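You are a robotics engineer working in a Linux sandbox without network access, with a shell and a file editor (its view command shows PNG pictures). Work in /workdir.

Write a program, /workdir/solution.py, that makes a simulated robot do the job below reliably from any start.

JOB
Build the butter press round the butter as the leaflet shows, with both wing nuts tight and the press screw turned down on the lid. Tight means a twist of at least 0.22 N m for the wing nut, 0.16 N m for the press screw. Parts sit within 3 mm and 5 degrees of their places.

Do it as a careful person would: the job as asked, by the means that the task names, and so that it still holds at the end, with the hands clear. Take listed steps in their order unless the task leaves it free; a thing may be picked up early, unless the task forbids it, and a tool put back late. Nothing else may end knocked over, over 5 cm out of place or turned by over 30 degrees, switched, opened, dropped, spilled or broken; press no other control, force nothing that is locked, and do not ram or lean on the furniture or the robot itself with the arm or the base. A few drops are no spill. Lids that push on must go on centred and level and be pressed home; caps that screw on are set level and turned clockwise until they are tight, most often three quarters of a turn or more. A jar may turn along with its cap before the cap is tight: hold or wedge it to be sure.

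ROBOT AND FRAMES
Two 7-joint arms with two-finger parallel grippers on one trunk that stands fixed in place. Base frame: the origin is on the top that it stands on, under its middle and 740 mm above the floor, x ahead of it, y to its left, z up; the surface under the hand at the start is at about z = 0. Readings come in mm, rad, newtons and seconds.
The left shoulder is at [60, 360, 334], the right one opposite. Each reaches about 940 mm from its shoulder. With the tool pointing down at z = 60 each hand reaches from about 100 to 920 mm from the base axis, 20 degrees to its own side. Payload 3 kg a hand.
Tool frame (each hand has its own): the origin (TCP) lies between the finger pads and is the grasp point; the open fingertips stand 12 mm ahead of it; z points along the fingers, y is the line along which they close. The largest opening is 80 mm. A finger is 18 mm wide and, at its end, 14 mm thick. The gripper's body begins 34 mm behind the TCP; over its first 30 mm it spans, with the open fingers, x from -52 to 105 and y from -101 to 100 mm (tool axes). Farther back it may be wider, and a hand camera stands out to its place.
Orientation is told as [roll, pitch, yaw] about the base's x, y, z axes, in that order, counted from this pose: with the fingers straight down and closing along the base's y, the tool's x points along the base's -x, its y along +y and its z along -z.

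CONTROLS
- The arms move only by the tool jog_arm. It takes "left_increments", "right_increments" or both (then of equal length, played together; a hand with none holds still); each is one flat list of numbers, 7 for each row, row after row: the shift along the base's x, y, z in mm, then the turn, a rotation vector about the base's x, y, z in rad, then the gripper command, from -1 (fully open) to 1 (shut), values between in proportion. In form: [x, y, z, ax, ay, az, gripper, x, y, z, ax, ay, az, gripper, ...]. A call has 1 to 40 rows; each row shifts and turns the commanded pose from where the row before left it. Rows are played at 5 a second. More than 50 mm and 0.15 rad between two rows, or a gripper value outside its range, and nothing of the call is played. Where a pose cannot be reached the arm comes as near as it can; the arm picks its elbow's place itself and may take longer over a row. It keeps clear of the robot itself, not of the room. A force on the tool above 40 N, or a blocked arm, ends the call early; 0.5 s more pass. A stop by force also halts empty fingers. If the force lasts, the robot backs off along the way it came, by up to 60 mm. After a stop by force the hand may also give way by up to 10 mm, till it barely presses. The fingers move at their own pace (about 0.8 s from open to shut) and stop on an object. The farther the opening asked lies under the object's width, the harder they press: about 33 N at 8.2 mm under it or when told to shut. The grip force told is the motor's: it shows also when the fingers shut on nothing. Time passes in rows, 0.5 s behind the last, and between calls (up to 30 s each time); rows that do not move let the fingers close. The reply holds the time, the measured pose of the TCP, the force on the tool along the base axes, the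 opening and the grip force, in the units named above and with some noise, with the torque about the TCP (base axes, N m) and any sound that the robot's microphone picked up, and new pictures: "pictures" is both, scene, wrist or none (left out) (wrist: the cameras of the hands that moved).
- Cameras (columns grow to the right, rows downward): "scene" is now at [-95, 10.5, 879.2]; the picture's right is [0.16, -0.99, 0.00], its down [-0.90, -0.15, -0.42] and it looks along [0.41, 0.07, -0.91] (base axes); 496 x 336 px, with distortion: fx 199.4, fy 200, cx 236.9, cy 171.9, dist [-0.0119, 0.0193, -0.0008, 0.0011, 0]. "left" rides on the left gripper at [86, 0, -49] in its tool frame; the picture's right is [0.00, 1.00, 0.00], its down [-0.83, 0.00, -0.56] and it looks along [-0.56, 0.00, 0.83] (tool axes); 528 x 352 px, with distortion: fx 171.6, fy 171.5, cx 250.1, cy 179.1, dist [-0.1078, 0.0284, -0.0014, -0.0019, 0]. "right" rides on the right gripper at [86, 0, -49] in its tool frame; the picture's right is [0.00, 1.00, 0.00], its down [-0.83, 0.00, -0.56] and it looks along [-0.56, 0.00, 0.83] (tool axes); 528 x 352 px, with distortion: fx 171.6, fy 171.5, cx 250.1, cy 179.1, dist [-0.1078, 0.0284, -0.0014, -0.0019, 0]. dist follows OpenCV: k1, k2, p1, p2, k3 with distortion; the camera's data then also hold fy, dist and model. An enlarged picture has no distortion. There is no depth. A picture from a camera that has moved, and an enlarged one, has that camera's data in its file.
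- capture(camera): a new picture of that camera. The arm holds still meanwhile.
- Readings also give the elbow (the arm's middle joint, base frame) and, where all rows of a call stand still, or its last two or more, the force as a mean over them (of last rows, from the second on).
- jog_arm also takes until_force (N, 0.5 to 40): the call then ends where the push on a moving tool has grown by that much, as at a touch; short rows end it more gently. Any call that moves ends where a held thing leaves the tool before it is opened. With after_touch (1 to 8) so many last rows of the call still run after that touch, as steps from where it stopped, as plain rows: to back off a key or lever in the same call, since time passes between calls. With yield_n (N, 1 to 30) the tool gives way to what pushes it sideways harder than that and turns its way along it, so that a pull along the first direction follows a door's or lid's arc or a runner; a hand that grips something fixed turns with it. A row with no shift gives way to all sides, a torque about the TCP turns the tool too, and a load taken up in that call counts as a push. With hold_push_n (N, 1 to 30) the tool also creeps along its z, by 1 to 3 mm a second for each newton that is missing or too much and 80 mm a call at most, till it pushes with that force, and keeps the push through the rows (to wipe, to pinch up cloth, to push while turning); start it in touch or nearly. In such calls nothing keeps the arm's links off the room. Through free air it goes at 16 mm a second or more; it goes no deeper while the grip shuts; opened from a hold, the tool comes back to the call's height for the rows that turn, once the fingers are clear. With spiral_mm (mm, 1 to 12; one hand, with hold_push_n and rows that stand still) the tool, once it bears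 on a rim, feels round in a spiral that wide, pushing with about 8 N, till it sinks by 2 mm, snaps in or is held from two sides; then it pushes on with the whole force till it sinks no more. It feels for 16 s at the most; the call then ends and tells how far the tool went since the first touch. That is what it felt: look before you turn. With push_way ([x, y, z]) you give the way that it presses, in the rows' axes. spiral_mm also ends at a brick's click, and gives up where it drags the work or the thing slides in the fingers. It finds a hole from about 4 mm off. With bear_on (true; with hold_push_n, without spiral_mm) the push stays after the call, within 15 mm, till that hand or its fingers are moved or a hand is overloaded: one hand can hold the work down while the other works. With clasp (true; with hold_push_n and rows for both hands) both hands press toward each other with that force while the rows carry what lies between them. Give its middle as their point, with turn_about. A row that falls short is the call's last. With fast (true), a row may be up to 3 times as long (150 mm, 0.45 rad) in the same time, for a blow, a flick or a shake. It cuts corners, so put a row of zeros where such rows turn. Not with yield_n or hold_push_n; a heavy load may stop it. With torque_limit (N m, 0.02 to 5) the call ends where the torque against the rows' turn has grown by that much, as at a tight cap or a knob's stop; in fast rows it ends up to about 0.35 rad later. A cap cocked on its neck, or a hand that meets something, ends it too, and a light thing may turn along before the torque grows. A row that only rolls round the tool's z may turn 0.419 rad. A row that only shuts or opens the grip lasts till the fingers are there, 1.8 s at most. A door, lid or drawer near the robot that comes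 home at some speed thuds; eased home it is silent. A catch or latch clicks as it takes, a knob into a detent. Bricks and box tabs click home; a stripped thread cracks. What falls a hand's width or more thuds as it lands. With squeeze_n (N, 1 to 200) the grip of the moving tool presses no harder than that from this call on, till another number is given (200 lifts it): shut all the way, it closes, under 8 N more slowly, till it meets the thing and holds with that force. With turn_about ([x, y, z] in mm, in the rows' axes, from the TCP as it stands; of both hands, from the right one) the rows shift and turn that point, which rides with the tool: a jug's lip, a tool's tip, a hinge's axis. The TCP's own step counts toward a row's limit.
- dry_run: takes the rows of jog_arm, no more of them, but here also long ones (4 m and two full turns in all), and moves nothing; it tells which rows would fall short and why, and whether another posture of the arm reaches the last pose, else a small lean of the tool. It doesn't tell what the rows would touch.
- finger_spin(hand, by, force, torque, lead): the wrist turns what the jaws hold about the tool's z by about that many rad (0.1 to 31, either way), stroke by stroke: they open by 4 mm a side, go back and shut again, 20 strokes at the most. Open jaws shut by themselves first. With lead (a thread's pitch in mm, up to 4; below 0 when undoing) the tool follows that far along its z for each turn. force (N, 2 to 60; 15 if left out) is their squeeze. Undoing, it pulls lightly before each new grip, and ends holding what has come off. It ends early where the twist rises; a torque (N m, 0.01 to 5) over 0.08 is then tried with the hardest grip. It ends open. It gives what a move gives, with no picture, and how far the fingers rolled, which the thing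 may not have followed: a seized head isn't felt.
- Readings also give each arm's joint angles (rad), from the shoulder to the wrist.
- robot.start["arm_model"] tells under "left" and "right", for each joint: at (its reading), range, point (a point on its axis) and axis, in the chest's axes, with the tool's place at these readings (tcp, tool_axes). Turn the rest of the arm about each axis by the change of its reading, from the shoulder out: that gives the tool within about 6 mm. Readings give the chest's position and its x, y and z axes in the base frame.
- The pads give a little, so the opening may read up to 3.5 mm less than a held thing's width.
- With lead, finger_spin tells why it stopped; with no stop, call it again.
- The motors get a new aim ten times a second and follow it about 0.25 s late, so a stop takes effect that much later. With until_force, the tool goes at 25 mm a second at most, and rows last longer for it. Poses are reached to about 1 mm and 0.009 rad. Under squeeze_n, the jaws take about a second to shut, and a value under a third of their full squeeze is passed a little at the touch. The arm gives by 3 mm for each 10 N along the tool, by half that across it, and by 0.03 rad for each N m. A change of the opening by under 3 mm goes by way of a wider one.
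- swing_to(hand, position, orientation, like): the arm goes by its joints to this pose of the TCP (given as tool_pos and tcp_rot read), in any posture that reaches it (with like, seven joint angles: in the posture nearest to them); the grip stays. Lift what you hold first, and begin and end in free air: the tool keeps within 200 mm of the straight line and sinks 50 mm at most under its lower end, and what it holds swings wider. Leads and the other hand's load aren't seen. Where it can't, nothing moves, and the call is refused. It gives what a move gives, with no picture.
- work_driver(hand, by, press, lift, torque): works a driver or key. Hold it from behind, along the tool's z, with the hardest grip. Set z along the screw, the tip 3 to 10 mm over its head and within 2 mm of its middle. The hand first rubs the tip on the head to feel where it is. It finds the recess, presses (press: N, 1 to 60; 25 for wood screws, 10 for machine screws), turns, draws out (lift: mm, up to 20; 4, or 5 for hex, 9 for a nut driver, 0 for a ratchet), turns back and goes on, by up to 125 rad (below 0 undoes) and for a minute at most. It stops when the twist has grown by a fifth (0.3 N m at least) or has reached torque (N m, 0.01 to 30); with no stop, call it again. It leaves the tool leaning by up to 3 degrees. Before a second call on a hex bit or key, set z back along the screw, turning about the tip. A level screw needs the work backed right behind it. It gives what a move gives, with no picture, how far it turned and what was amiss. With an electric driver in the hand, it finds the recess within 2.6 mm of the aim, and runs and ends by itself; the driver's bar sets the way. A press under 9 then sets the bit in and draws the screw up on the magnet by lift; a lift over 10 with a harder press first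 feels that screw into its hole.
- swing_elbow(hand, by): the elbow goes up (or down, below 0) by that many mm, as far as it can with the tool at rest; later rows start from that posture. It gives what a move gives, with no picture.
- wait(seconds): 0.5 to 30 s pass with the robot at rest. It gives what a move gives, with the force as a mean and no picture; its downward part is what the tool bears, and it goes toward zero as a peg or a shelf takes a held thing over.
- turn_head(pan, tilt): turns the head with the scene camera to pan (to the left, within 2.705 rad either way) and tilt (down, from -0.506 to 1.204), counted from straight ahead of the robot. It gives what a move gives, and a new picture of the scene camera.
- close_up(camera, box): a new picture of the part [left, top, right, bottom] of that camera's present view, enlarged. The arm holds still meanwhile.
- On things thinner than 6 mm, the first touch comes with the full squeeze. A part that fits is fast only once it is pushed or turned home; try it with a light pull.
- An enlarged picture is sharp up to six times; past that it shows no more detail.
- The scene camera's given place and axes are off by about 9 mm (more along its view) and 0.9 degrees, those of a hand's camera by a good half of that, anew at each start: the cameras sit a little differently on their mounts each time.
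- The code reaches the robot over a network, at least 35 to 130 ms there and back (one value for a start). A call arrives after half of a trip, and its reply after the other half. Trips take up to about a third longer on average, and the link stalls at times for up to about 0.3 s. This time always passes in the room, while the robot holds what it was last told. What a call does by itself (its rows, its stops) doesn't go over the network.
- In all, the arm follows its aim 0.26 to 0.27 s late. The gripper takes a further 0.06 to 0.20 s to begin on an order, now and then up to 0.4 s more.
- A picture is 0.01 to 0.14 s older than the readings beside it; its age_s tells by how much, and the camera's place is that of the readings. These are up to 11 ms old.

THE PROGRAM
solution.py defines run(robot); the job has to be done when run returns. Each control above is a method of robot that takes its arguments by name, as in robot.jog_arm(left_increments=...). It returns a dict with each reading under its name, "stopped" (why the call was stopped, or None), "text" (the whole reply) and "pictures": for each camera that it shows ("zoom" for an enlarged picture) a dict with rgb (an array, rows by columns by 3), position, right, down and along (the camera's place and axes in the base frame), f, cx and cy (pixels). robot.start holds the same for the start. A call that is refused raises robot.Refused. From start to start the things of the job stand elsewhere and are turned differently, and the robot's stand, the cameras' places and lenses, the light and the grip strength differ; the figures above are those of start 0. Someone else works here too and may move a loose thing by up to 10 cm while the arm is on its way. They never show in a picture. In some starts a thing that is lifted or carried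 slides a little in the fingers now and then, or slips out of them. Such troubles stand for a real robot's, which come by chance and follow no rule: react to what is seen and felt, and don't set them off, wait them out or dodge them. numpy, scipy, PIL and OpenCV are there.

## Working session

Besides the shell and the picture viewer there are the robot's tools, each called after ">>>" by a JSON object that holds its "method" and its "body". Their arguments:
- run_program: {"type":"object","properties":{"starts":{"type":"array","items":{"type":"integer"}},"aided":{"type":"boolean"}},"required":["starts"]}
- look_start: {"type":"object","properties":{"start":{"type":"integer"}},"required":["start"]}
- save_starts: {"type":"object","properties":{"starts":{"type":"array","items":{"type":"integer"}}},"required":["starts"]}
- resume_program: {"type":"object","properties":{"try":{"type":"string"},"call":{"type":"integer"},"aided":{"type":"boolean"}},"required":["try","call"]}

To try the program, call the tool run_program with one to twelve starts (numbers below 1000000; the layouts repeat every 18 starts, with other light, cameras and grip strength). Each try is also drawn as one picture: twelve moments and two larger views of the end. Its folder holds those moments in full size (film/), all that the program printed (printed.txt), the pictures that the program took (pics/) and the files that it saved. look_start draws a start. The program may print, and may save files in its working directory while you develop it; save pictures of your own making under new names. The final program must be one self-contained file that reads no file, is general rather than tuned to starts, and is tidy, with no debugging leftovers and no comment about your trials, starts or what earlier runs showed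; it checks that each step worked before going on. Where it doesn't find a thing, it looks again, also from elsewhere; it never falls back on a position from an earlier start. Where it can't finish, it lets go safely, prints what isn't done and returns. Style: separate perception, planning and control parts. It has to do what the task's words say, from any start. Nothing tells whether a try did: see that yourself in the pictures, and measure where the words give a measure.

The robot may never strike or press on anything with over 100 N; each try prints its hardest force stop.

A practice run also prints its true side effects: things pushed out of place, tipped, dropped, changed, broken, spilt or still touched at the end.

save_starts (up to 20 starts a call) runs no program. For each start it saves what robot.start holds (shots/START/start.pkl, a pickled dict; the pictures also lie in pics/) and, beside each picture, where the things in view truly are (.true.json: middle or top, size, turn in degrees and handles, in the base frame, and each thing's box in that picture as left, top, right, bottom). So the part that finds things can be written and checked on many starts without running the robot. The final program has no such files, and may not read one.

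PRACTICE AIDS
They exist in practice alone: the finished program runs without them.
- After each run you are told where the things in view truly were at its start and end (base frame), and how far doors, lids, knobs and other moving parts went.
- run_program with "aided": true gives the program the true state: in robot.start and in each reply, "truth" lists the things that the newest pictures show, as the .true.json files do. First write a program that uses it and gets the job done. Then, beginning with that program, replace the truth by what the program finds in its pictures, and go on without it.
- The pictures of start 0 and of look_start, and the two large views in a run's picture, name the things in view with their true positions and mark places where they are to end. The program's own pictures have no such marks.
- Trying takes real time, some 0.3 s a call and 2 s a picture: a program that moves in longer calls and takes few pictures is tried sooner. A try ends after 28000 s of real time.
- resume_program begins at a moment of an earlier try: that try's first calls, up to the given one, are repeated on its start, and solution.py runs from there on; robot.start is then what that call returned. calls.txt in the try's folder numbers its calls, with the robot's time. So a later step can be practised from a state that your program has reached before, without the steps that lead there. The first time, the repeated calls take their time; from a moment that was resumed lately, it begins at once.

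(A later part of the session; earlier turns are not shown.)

```bash
cd /workdir && ls && cat build.py && cat src/a_geometry.py src/b_kit.py
```

```text
ba1.py
ba2.py
ba3.py
ba4.py
build.py
dev_reach.py
dv.py
e1.py
e2.py
e3.py
e4.py
kin.py
lib.py
mont.py
pics
runs
shots
solution.py
src
start0
t1.py
t2.py
tmp
vis0.py
xlib.py
import glob,sys
def text(files): return ''.join(open(f).read() for f in files)
src=sorted(glob.glob('/workdir/src/[a-y]_*.py'))
open('/workdir/lib.py','w').write(text(src)+'\ndef note(*a): pass\n')
if len(sys.argv)>1:
    open('/workdir/solution.py','w').write(text(src+([] if sys.argv[1]=='final' else sys.argv[1:])))
"""Builds the butter press round the butter, step by step as its leaflet shows.

Lengths are in mm, angles in rad, and poses are 4 x 4 matrices in the base frame.
The file has five parts: geometry, the kit, perception, planning and control,
and at the end the job itself.
"""
import itertools
from dataclasses import dataclass, field

import cv2
import numpy as np
from scipy.spatial.transform import Rotation

# ======================================================================================
# Geometry
# ======================================================================================

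UP = np.array([0.0, 0.0, 1.0])


def shift(x=0.0, y=0.0, z=0.0):
    pose = np.eye(4)
    pose[:3, 3] = x, y, z
    return pose


def turn(x=0.0, y=0.0, z=0.0):
    """The pose that turns by the rotation vector (x, y, z)."""
    pose = np.eye(4)
    pose[:3, :3] = cv2.Rodrigues(np.array([x, y, z], float))[0]
    return pose


def inverse(pose):
    result = np.eye(4)
    result[:3, :3] = pose[:3, :3].T
    result[:3, 3] = -pose[:3, :3].T @ pose[:3, 3]
    return result


def apply(pose, points):
    return np.asarray(points, float) @ pose[:3, :3].T + pose[:3, 3]


def rotation_vector(pose):
    return Rotation.from_matrix(pose[:3, :3]).as_rotvec()


def difference(start, end):
    """Shift and rotation vector, in base axes, that lead from one pose to another."""
    return np.r_[end[:3, 3] - start[:3, 3], rotation_vector(end[:3, :3] @ start[:3, :3].T)]


def advance(pose, step):
    """The opposite of difference."""
    result = turn(*step[3:]) @ pose
    result[:3, 3] = pose[:3, 3] + step[:3]
    return result


def heading(pose):
    return float(np.arctan2(pose[1, 0], pose[0, 0]))


def wrap(angle):
    return (angle + np.pi) % (2 * np.pi) - np.pi


def unit(vectors):
    return vectors / (np.linalg.norm(vectors, axis=-1, keepdims=True) + 1e-12)


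def norm(vector):
    return float(np.linalg.norm(vector))


DOWN = np.diag([-1.0, 1.0, -1.0, 1.0])       # the tool at roll, pitch and yaw of zero


class Shape:
    """A rigid thing: solid boxes and upright cylinders, and the edges a camera can follow."""

    SPACING = 3.0

    def __init__(self):
        self.boxes, self.cylinders = [], []
        self.points, self.tangents = np.zeros((0, 3)), np.zeros((0, 3))

    def _add_edge(self, points, tangents):
        self.points = np.vstack([self.points, points])
        self.tangents = np.vstack([self.tangents, unit(tangents)])

    def line(self, start, end):
        start, span = np.array(start, float), np.subtract(end, start)
        count = int(np.clip(norm(span) / self.SPACING, 3, 24))
        steps = np.linspace(0, 1, count + 2)[1:-1, None]
        self._add_edge(start + steps * span, np.tile(span, (count, 1)))
        return self

    def loop(self, corners):
        for start, end in zip(corners, corners[1:] + corners[:1]):
            self.line(start, end)
        return self

    def rectangle(self, x, y, z):
        return self.loop([(x[0], y[0], z), (x[1], y[0], z), (x[1], y[1], z), (x[0], y[1], z)])

    def circle(self, x, y, z, radius):
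        angles = np.linspace(0, 2 * np.pi, int(np.clip(3 * radius, 14, 40)), endpoint=False)
        outward = np.c_[np.cos(angles), np.sin(angles), 0 * angles]
        self._add_edge([x, y, z] + radius * outward, np.cross(UP, outward))
        return self

    def solid(self, x, y, z):
        self.boxes.append(np.sort(np.array([x, y, z], float), axis=1).T)
        return self

    def box(self, x, y, z, chamfer=0.0):
        """A solid box with its edges; the lower ones may be chamfered."""
        self.solid(x, y, (z[0] + chamfer, z[1]))
        self.rectangle(x, y, z[1]).rectangle(x, y, z[0] + chamfer)
        for corner in itertools.product(x, y):
            self.line((*corner, z[0] + chamfer), (*corner, z[1]))
        if chamfer:
            x, y = ((low + chamfer, high - chamfer) for low, high in (sorted(x), sorted(y)))
            self.solid(x, y, z).rectangle(x, y, z[0])
        return self

    def cylinder(self, x, y, radius, z, rims=()):
        self.cylinders.append((x, y, radius, *z))
        for height in rims:
            self.circle(x, y, height, radius)
        return self

    def hull_boxes(self):
        """Lower and upper corners of boxes that hold all the solids."""
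        rounds = [[(x - r, y - r, low), (x + r, y + r, high)] for x, y, r, low, high in self.cylinders]
        return np.array(self.boxes + rounds, float)

    def corners(self):
        boxes = self.hull_boxes()
        return np.array(list(itertools.product(*zip(boxes[:, 0].min(0), boxes[:, 1].max(0)))))

    def centre(self):
        return self.corners().mean(0)

    def edges_from(self, eye):
        """Points and tangents of all edges, with the cylinders' outlines as seen from eye."""
        points, tangents = [self.points], [self.tangents]
        for x, y, radius, low, high in self.cylinders:
            distance = np.hypot(eye[0] - x, eye[1] - y)
            if distance > radius:
                heights = np.linspace(low, high, int(np.clip((high - low) / 2.5, 4, 14)) + 2)[1:-1]
                toward = np.arctan2(eye[1] - y, eye[0] - x)
                for angle in toward + np.array([-1, 1]) * np.arccos(radius / distance):
                    foot = [x + radius * np.cos(angle), y + radius * np.sin(angle), 0]
                    points.append(foot + heights[:, None] * UP)
                    tangents.append(np.tile(UP, (len(heights), 1)))
        return np.vstack(points), np.vstack(tangents)

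    def blocks(self, eye, points, shrink=0.2):
        """Which of the straight ways from eye to the points pass through a solid."""
        way = points - eye
        way[np.abs(way) < 1e-9] = 1e-9
        blocked = np.zeros(len(points), bool)
        for low, high in self.boxes:
            a, b = (low + shrink - eye) / way, (high - shrink - eye) / way
            blocked |= np.minimum(a, b).max(1).clip(min=0) < np.maximum(a, b).min(1).clip(max=1)
        for x, y, radius, low, high in self.cylinders:
            offset = eye[:2] - [x, y]
            square = (way[:, :2] ** 2).sum(1)
            middle = -way[:, :2] @ offset / square
            half = middle ** 2 - (offset @ offset - (radius - shrink) ** 2) / square
            half = np.sqrt(half.clip(min=0))
            a, b = (low + shrink - eye[2]) / way[:, 2], (high - shrink - eye[2]) / way[:, 2]
            enter = np.maximum(middle - half, np.minimum(a, b)).clip(min=0)
            blocked |= enter < np.minimum(middle + half, np.maximum(a, b)).clip(max=1)
        return blocked


def span(half):
    return (-half, half)


# ======================================================================================
# The kit. A part's origin is the middle of its underside; the board's x is its long axis.
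# ======================================================================================

TOP = 28.0                      # height of the board's top
RIM = TOP + 64.0                # height of the mould's rim
SHOULDER, STUD = 126.0, 158.0   # heights of the posts' shoulders and of their threaded tips
POST = 108.0                    # from the board's middle to a post

# Colours as redness, blueness and brightness against the mat (logarithms), and their spreads.
DARK_WOOD = (0.41, -0.08, -0.40), (0.12, 0.12, 0.45)
BROWN_WOOD = (0.47, -0.28, -0.25), (0.10, 0.12, 0.60)
AMBER_WOOD = (0.40, -0.28, 0.15), (0.10, 0.12, 0.40)
PALE_WOOD = (0.30, -0.17, 0.33), (0.10, 0.12, 0.35)
YELLOW = (0.23, -0.38, 0.52), (0.10, 0.15, 0.35)
BRASS = (0.35, -0.65, 0.10), (0.22, 0.33, 1.00)
WHITE = (0.16, 0.07, 0.50), (0.09, 0.10, 0.40)


@dataclass(eq=False)
class Kind:
    """A sort of thing as it stands on the table."""
    shape: Shape
    foot: float                 # height of its underside
    patches: list               # colour, x values, y values and height of spots on its upper faces
    period: float = np.pi       # the turn after which it looks the same; 0 if it is round
    holder: str = ""            # what it comes standing in
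    sockets: tuple = ()         # and where in that


@dataclass(eq=False)
class Thing:
    name: str
    shape: Shape
    pose: np.ndarray = field(default_factory=shift)
    kind: Kind = None

    def centre(self):
        return apply(self.pose, self.shape.centre())

    def at(self, pose):
        return Thing(self.name, self.shape, pose, self.kind)


def board_shape():
    shape = Shape().box(span(130), span(70), (0, TOP)).rectangle(span(35.7), span(17.6), TOP)
    for sign in (-1, 1):
        shape.rectangle(span(78.75), (sign * 26.9, sign * 42.1), TOP)
        shape.cylinder(sign * POST, 0, 12, (TOP, TOP + 3), rims=[TOP + 3])
        shape.cylinder(sign * POST, 0, 8, (TOP + 3, SHOULDER), rims=[SHOULDER])
        shape.cylinder(sign * POST, 0, 4, (SHOULDER, STUD))
    return shape


def side_shape():
    """The grooves face the side's +y."""
    shape = Shape().solid(span(78), (-7, 2), (0, 74))
    for x in (-78, -63.5), span(49.5), (63.5, 78):
        shape.solid(x, (0, 7), (0, 74))
    half = [(78, -7), (78, 7), (63.5, 7), (63.5, 2), (49.5, 2), (49.5, 7)]
    outline = half + [(-x, y) for x, y in half[::-1]]
    for x, y in itertools.product(span(78), span(7)):
        shape.line((x, y, 2), (x, y, 74))
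    return shape.loop([(x, y, 74) for x, y in outline]).rectangle(span(78), span(7), 2)


def clamp_shape():
    shape = Shape().solid(span(6.5), span(49.25), (29, 36)).rectangle(span(6.5), span(49.25), 36)
    for sign in (-1, 1):
        shape.solid(span(6.5), (sign * 42, sign * 49.25), (0, 36))
        shape.line((sign * 6.5, -42, 29), (sign * 6.5, 42, 29))
        for x in span(6.5):
            shape.line((x, sign * 49.25, 2), (x, sign * 49.25, 36)).line((x, sign * 42, 2), (x, sign * 42, 29))
    return shape


def crossbar_shape():
    shape = Shape().box(span(125), span(17), (0, 20)).circle(0, 0, 22, 12).circle(0, 0, 22, 7)
    return shape.circle(-POST, 0, 20, 4.7).circle(POST, 0, 20, 4.7)


def nut_shape():
    shape = Shape().cylinder(0, 0, 8.5, (0, 13), rims=[12.5]).circle(0, 0, 13, 4)
    for sign in (-1, 1):
        shape.solid((sign * 8, sign * 15), span(2), (7, 15)).solid((sign * 14, sign * 20), span(2), (13, 22))
        for y in span(2):
            wing = [(sign * x, y, z) for x, z in ((8.5, 14.5), (15, 22), (20, 22), (21, 16), (16, 9))]
            for start, end in zip(wing, wing[1:]):
                shape.line(start, end)
    return shape


def screw_shape():
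    shape = Shape().cylinder(0, 0, 4.5, (0, 14)).cylinder(0, 0, 6, (14, 52))
    return shape.cylinder(0, 0, 20.3, (52, 72), rims=[53, 71])


def butter_shape():
    shape = Shape().solid(span(45), span(23), (0, 39)).rectangle(span(45.2), span(23.2), 39.2)
    for corner in itertools.product(span(45.2), span(23.2)):
        shape.line((*corner, 2), (*corner, 38))
    return shape.rectangle(span(45.2), span(23.2), 0.8)


KINDS = {
    "board": Kind(board_shape(), 0, [(DARK_WOOD, (-120, -60, 0, 60, 120), (-56, 56), TOP)]),
    "crossbar": Kind(crossbar_shape(), 0, [(DARK_WOOD, (-90, -60, -30, 30, 60, 90), (0,), 20)]),
    "rack": Kind(Shape().box(span(90), span(48), (0, 18)), 0, [(BROWN_WOOD, (-84, 84), (-42, 0, 42), 18)]),
    "side": Kind(side_shape(), 8, [(PALE_WOOD, (-70, -35, 0, 35, 70), (0,), 74)], 2 * np.pi, "rack", [(0, 26)]),
    "block": Kind(Shape().box(span(85), span(43), (0, 24)), 0, [(BROWN_WOOD, (-78, -30, 28, 78), (-37, 37), 24)]),
    "end": Kind(Shape().box(span(6.5), span(32), (0, 64), chamfer=2), 8,
                [(PALE_WOOD, (0,), (-24, -8, 8, 24), 64)], np.pi, "block", [(-60, 0), (0, 0)]),
    "screw": Kind(screw_shape(), 8, [(DARK_WOOD, (-11, 0, 11), (-11, 0, 11), 72)], 0, "block", [(57.5, 0)]),
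    "butter": Kind(butter_shape(), 4, [(YELLOW, (-35, 0, 35), (-14, 14), 40)]),
    "lid": Kind(Shape().box(span(49), span(26.5), (0, 14), chamfer=2).cylinder(0, 0, 12, (14, 34), rims=[34]), 0,
                [(PALE_WOOD, (-40, 40), (-18, 18), 14), (DARK_WOOD, (-5, 5), (-5, 5), 34)]),
    "plate": Kind(Shape().box(span(49), span(26.5), (8, 18)).solid(span(35), span(17), (0, 8)), 0,
                  [(AMBER_WOOD, (-40, 0, 40), (-18, 0, 18), 18)]),
    "clamp": Kind(clamp_shape(), 0, [(BRASS, (0,), (-40, -20, 0, 20, 40), 36)]),
    "nut": Kind(nut_shape(), 0, [(BRASS, (0,), (-6, 6), 13), (BRASS, (-17, 17), (0,), 22),
                                 (BRASS, (-11, 11), (0,), 17)]),
}
COUNTS = {"side": 2, "end": 2, "clamp": 2, "nut": 2}
DISH = Shape().solid(span(62), span(42), (-4, 8))       # under the butter, from the butter's origin
LEAFLET_LEAN = 0.46
CLUTTER_HEIGHT = 100.0


def finger_shape(opening):
    shape = Shape()
    for sign in (-1, 1):
        for x, y, z in (9.5, (0, 14.5), (-8, 12)), (11, (7, 22), (-19, -8)), (13, (10, 27), (-34, -19)):
            shape.solid(span(x), sign * (opening / 2 + np.array(y)), z)
    return shape


HAND_BODY = (Shape().solid(span(22), span(101), (-50, -34)).solid(span(32), span(101), (-100, -50))
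             .solid((-52, 0), span(15), (-76, -44))             # the plug
             .solid((0, 105), span(16), (-80, -34))             # the camera and its bracket
             .solid(span(50), span(90), (-260, -100)))          # the wrist


def hand_shape(opening):
    shape = finger_shape(opening)
    shape.boxes += HAND_BODY.boxes
    return shape
```

```bash
cd /workdir && cat src/c_perception.py
```

```text
# ======================================================================================
# Perception
# ======================================================================================

ON_TABLE = np.array([8, 8, 0, 0, 0, 0.15])      # how far a fit may shift and turn a standing thing


class View:
    """An undistorted picture; mount corrects the camera's stated pose."""

    def __init__(self, picture, mount, fingers=()):
        self.image = cv2.GaussianBlur(picture["rgb"].astype(np.float32), (0, 0), 0.8)
        self.focal = picture["f"]
        self.middle = np.array([picture["cx"], picture["cy"]]) - 0.5
        self.stated = shift(*picture["position"])
        axes = np.array([picture["right"], picture["down"], picture["along"]]).T
        self.stated[:3, :3] = Rotation.from_matrix(axes).as_matrix()
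        self.mount, self.fingers = mount, list(fingers)

    @property
    def pose(self):
        return self.stated @ self.mount.pose

    @property
    def eye(self):
        return self.pose[:3, 3]

    def project(self, points):
        local = apply(inverse(self.pose), points)
        return local[..., :2] / local[..., 2:].clip(min=1) * self.focal + self.middle

    def shows(self, points, scene=(), border=4):
        """Which points lie in the picture with nothing in front of them."""
        pixels = self.project(points)
        shown = ((pixels > border) & (pixels < np.array(self.image.shape[1::-1]) - 1 - border)).all(1)
        for things, shrink in (scene, 0.2), (self.fingers, -1.5):
            for thing in things:
                local = inverse(thing.pose)
                shown[shown] = ~thing.shape.blocks(apply(local, self.eye), apply(local, points[shown]), shrink)
        return shown

    def colours(self):
        """Redness, blueness and brightness of each pixel against the mat, which is the least red thing."""
        red, green, blue = np.log(self.image + 8).transpose(2, 0, 1)
        colours = np.dstack([red - green, blue - green, green])
        return colours - np.median(colours[red - green < np.percentile(red - green, 40)], axis=0)


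def sample(image, pixels):
    pixels = (pixels if pixels.ndim > 2 else pixels[None]).astype(np.float32)
    return cv2.remap(image, pixels, None, cv2.INTER_LINEAR, borderMode=cv2.BORDER_REPLICATE)


def likeness(colours, colour):
    return np.exp(-0.5 * (((colours - colour[0]) / colour[1]) ** 2).sum(-1)).astype(np.float32)


class EdgeMatch:
    """The visible edge points of a thing, and the edges that a view shows across each of them."""

    def __init__(self, view, thing, scene, reach):
        self.view, self.thing = view, thing
        points, tangents = thing.shape.edges_from(apply(inverse(thing.pose), view.eye))
        shown = view.shows(apply(thing.pose, points), [thing] + [other for other in scene if other is not thing])
        self.points, self.share = points[shown], shown.mean()
        self.pixels = view.project(apply(thing.pose, self.points))
        along = unit(view.project(apply(thing.pose, self.points + 0.1 * tangents[shown])) - self.pixels)
        self.normals = along[:, ::-1] * [1, -1]
        self.scale = view.focal / max(norm(thing.centre() - view.eye), 70)      # pixels to a mm
        self.blur = np.hypot(0.6, 0.3 * self.scale)
        if len(self.points):
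            self._search(along, min(reach * self.scale, 40) + 3 * self.blur + 2)

    def _search(self, along, reach):
        steps = np.arange(-np.ceil(reach), np.ceil(reach) + 0.1, 0.5)
        across = self.pixels[:, None] + steps[:, None] * self.normals[:, None]
        profile = np.mean([sample(self.view.image, across + k * along[:, None]) for k in (-2, 0, 2)], axis=0)
        slope = np.linalg.norm(profile[:, 2:] - profile[:, :-2], axis=2)
        before, peak, after = slope[:, :-2], slope[:, 1:-1], slope[:, 2:]
        contrast = (peak / (0.035 * profile[:, 2:-2].mean(2) + 2.5)) ** 2
        self.strengths = contrast / (1 + contrast) * ((peak > before) & (peak >= after))
        self.offsets = steps[2:-2] + 0.25 * (before - after) / np.minimum(before - 2 * peak + after, -1e-6)

    def errors(self, spread):
        """For each point the way to its likeliest edge, in pixels, and how well that edge agrees."""
        moved = self.view.project(apply(self.thing.pose, self.points)) - self.pixels
        gaps = self.offsets - (moved * self.normals).sum(1)[:, None]
        agreement = self.strengths * np.exp(-0.5 * (gaps / spread) ** 2)
        best = np.arange(len(gaps)), agreement.argmax(1)
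        return gaps[best], agreement[best]

    def jacobian(self, frame):
        """How the points move across their edges when they are shifted and turned in a frame."""
        points, camera = apply(self.thing.pose, self.points), self.view.pose
        local = apply(inverse(camera), points)
        depthwise = -(self.normals * local[:, :2]).sum(1) / local[:, 2]
        pull = np.c_[self.normals, depthwise] * (self.view.focal / local[:, 2:]) @ camera[:3, :3].T
        return np.c_[pull @ frame[:3, :3], np.cross(points - frame[:3, 3], pull) @ frame[:3, :3]]


def match_edges(views, things, scene, reach):
    matches = [EdgeMatch(view, thing, scene, reach) for view in views for thing in things]
    return [match for match in matches if len(match.points) >= 8]


def agreement(views, thing, scene):
    """How well the views show the thing's edges where its pose puts them, from 0 to 1."""
    matches = match_edges(views, [thing], scene, 0)
    return float(np.concatenate([m.errors(1.3 * m.blur)[1] for m in matches]).mean()) if matches else 0.0


def fit(views, things, loose, scene, reach=4.0, pivot=shift()):
    """Lays the things' edges on those in the views by changing the poses in loose.

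    loose maps things and camera mounts to the shifts and turns that they are allowed about
    the pivot, a frame in their own axes. reach is how far, in mm, the edges may be off.
    """
    slots = {item: slice(6 * k, 6 * k + 6) for k, item in enumerate(loose)}
    stiffness = 1 / np.concatenate(list(loose.values())).clip(min=1e-6) ** 2
    change = np.zeros(len(stiffness))
    for off in np.geomspace(reach, 0.2, 3 + int(reach > 3) + int(reach > 8)):
        matches = match_edges(views, things, scene, 1.5 * off)
        for narrowing in 0.9, 0.7, 0.5, 0.4:
            normal, pull = np.diag(stiffness), -stiffness * change
            for match in matches:
                spread = np.hypot(1.3 * match.blur, narrowing * off * match.scale)
                gaps, weights = match.errors(spread)
                rows = np.zeros((len(gaps), len(change)))
                if match.thing in slots:
                    rows[:, slots[match.thing]] = match.jacobian(match.thing.pose @ pivot)
                if match.view.mount in slots:
                    rows[:, slots[match.view.mount]] = -match.jacobian(match.view.pose @ pivot)
                weighted = rows.T * weights / (2 * spread) ** 2
                normal, pull = normal + weighted @ rows, pull + weighted @ gaps
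            step = np.linalg.solve(normal, pull)
            change += step
            for item, slot in slots.items():
                item.pose = item.pose @ pivot @ advance(shift(), step[slot]) @ inverse(pivot)


class PlanView:
    """A view redrawn as seen from straight above, one map for each height, to search things in."""

    CELL, DIRECTIONS = 2.0, 12
    REGION = (0, 740), (-620, 700)

    def __init__(self, view):
        self.view, self.colours, self.maps = view, view.colours(), {}
        cells = np.stack(np.meshgrid(*(np.arange(*ends, 10.0) for ends in self.REGION), [0.0]), -1).reshape(-1, 3)
        cells = cells[view.shows(cells), :2]
        axes = [np.arange(low, high, self.CELL) for low, high in zip(cells.min(0) - 10, cells.max(0) + 10)]
        self.grid = np.stack(np.meshgrid(*axes, indexing="ij"), -1)
        self.free = None
        self.claim([])

    def claim(self, things, margin=-1.5):
        """Leaves only those pixels free that neither the fingers nor these things cover."""
        self.free = np.pad(np.ones(np.subtract(self.colours.shape[:2], 4), np.float32), 2)
        for thing in things + self.view.fingers:
            for low, high in thing.shape.hull_boxes():
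                corners = apply(thing.pose, list(itertools.product(*zip(low - margin, high + margin))))
                cv2.fillConvexPoly(self.free, cv2.convexHull(self.view.project(corners).round().astype(np.int32)), 0)

    def redraw(self, image, height):
        return sample(image, self.view.project(np.dstack([self.grid, np.full(self.grid.shape[:2], height)])))

    def colour_map(self, colour, height):
        return self.redraw(likeness(self.colours, colour) * self.free, height)

    def edge_maps(self, height):
        """For each direction, how surely an edge that runs that way passes through each cell."""
        if height not in self.maps:
            image = self.redraw(np.log(self.view.image + 20), height)
            x, y = (cv2.Sobel(image, cv2.CV_32F, *order) / 8 for order in ((0, 1), (1, 0)))
            xx, xy, yy = (x * x).sum(2), (x * y).sum(2), (y * y).sum(2)
            ways = np.linspace(0, 2 * np.pi, self.DIRECTIONS, endpoint=False, dtype=np.float32)[:, None, None]
            along = (xx + yy) / 2 + (xx - yy) / 2 * np.cos(ways) + xy * np.sin(ways)
            self.maps[height] = (xx + yy - along) / (xx + yy + 5 * along + 0.04 ** 2)
        return self.maps[height]

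    def gather(self, maps, layers, cells, points):
        """For each cell the mean over points, counted from that cell, each read from its layer of maps."""
        strides = [maps.shape[2], 1]
        offsets = layers * maps[0].size + np.round(points[:, :2] / self.CELL).astype(int) @ strides
        return maps.take(offsets[:, None] + cells @ strides, mode="clip").mean(0)

    def guesses(self, kind, count):
        """The likeliest poses of a standing thing of this kind, by its upper edges and its colours."""
        shape = kind.shape
        upper = (np.abs(shape.tangents[:, 2]) < 0.8) & ~shape.blocks(1e5 * UP, shape.points)
        upper &= shape.points[:, 2] > min(height for *_, height in kind.patches) - 3
        chosen = np.flatnonzero(upper)[::max(1, upper.sum() // 50)]
        points, slants = shape.points[chosen], np.arctan2(shape.tangents[chosen, 1], shape.tangents[chosen, 0])
        heights, levels = np.unique(kind.foot + 2 * np.round(points[:, 2] / 2), return_inverse=True)
        edges = np.concatenate([self.edge_maps(height) for height in heights])
        tints = np.array([self.colour_map(colour, kind.foot + height) for colour, *_, height in kind.patches])
        spots = np.array([(x, y, k) for k, (_, xs, ys, _) in enumerate(kind.patches) for x in xs for y in ys])
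        cells = np.argwhere(cv2.blur(tints.max(0), (15, 15)) > 0.04)
        best, best_yaw = np.zeros((2, *self.grid.shape[:2]), np.float32)
        steps = int(kind.period * np.hypot(*points[:, :2].T).max() / 3.5) + 1
        for yaw in np.linspace(0, min(kind.period, np.pi), steps, endpoint=False):
            tint = self.gather(tints, spots[:, 2], cells, apply(turn(z=yaw), spots))
            likely = cells[tint > 0.15]
            ways = np.round((slants + yaw) / np.pi * self.DIRECTIONS).astype(int) % self.DIRECTIONS
            score = self.gather(edges, levels * self.DIRECTIONS + ways, likely, apply(turn(z=yaw), points))
            score *= tint[tint > 0.15] ** 0.4
            better = score > best[tuple(likely.T)]
            best[tuple(likely[better].T)], best_yaw[tuple(likely[better].T)] = score[better], yaw
        peaks = map(tuple, np.argwhere((best == cv2.dilate(best, np.ones((7, 7)))) & (best > 0.2)))
        peaks = sorted(peaks, key=lambda cell: -best[cell])[:count]
        return [shift(*self.grid[cell], kind.foot) @ turn(z=best_yaw[cell]) for cell in peaks]

    def tint(self, thing):
        """How well the thing's spots have their colours, from 0 to 1."""
        values = []
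        for colour, xs, ys, height in thing.kind.patches:
            pixels = self.view.project(apply(thing.pose, list(itertools.product(xs, ys, [height]))))
            values.append(np.mean(likeness(sample(self.colours, pixels), colour) * sample(self.free, pixels)))
        return float(np.prod(values) ** (1 / len(values)))

    def outlines(self, mask, least):
        """The table points of each patch of a mask that has at least so many square mm."""
        count, labels = cv2.connectedComponents(cv2.morphologyEx(mask.astype(np.uint8), cv2.MORPH_OPEN, np.ones((2, 2))))
        patches = (self.grid[labels == label] for label in range(1, count))
        return [patch for patch in patches if len(patch) * self.CELL ** 2 > least]

    def leaflets(self):
        """The white sheets that lean away from the robot, found by their edges on the table."""
        found = []
        for patch in self.outlines(self.colour_map(WHITE, 0) > 0.25, 2000):
            ys, first = np.unique(patch[:, 1], return_index=True)
            xs = patch[first, 0]
            slants = np.linspace(-0.4, 0.4, 81)
            gaps = xs - slants[:, None] * ys
            fronts = np.percentile(gaps, 25, axis=1)
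            on_edge = np.abs(gaps - fronts[:, None]) < 3
            k = on_edge.sum(1).argmax()
            low, high = ys[on_edge[k]][[0, -1]]
            if on_edge[k].sum() * self.CELL > 130 and xs.min() > 300:
                middle = (low + high) / 2
                pose = shift(fronts[k] + slants[k] * middle - 3, middle) @ turn(z=-slants[k]) @ turn(y=LEAFLET_LEAN)
                found.append(Thing("leaflet", Shape().solid((0, 60), span((high - low) / 2 + 2), (0, 300)), pose))
        return found

    def clutter(self, known):
        """Whatever is neither mat nor a known thing, as boxes to keep clear of."""
        self.claim(known, margin=8)
        redness, blueness, brightness = self.colours.transpose(2, 0, 1)
        foreign = redness + 0.15 * brightness.clip(-0.3, 0.5) > 0.14
        found = []
        for patch in self.outlines(self.redraw(foreign * self.free, 0) > 0.5, 500):
            middle, size, degrees = cv2.minAreaRect(patch.astype(np.float32))
            shape = Shape().solid(span(size[0] / 2), span(size[1] / 2), (0, CLUTTER_HEIGHT))
            found.append(Thing("clutter", shape, shift(*middle) @ turn(z=np.radians(degrees))))
        return found


def settle(views, thing, scene, reach=4.0):
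    """Fits a standing thing, both ways round if they differ, and tells how well it agrees."""
    trials = [thing.at(thing.pose @ turn(z=yaw)) for yaw in ([0, np.pi] if thing.kind.period > np.pi else [0])]
    others = [other for other in scene if other is not thing]
    for trial in trials:
        fit(views, [trial], {trial: ON_TABLE * [1, 1, 1, 1, 1, trial.kind.period > 0]}, others, reach)
    scores = [agreement(views, trial, others) for trial in trials]
    thing.pose = trials[int(np.argmax(scores))].pose
    return max(scores)


def detect(plans, name, scene):
    """A thing of this kind that is not in the scene yet, or None. Its holder is searched first."""
    kind = KINDS[name]
    holders = [thing for thing in scene if thing.name == kind.holder]
    sockets = [holder.pose @ turn(z=yaw) @ shift(*socket, kind.foot)
               for holder in holders for yaw in (0, np.pi) for socket in kind.sockets]
    for plan in plans:
        plan.claim([thing for thing in scene if thing not in holders])
    for anywhere, least in (False, 0.3), (True, 0.45):
        rated = []
        for plan in plans:
            for pose in plan.guesses(kind, 3) if anywhere else sockets:
                thing = Thing(name, kind.shape, pose, kind)
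                shown = plan.view.shows(apply(pose, kind.shape.points)).mean()
                if shown > 0.6 and plan.tint(thing) > 0.05:
                    rated.append((settle([plan.view], thing, scene) * plan.tint(thing) ** 0.3 * shown, thing))
        score, thing = max(rated, key=lambda pair: pair[0], default=(0, None))
        note('detect', name, anywhere, sorted([r[0] for r in rated])[::-1][:4])  # DEBUG
        if score > least:
            return thing
    return None
```

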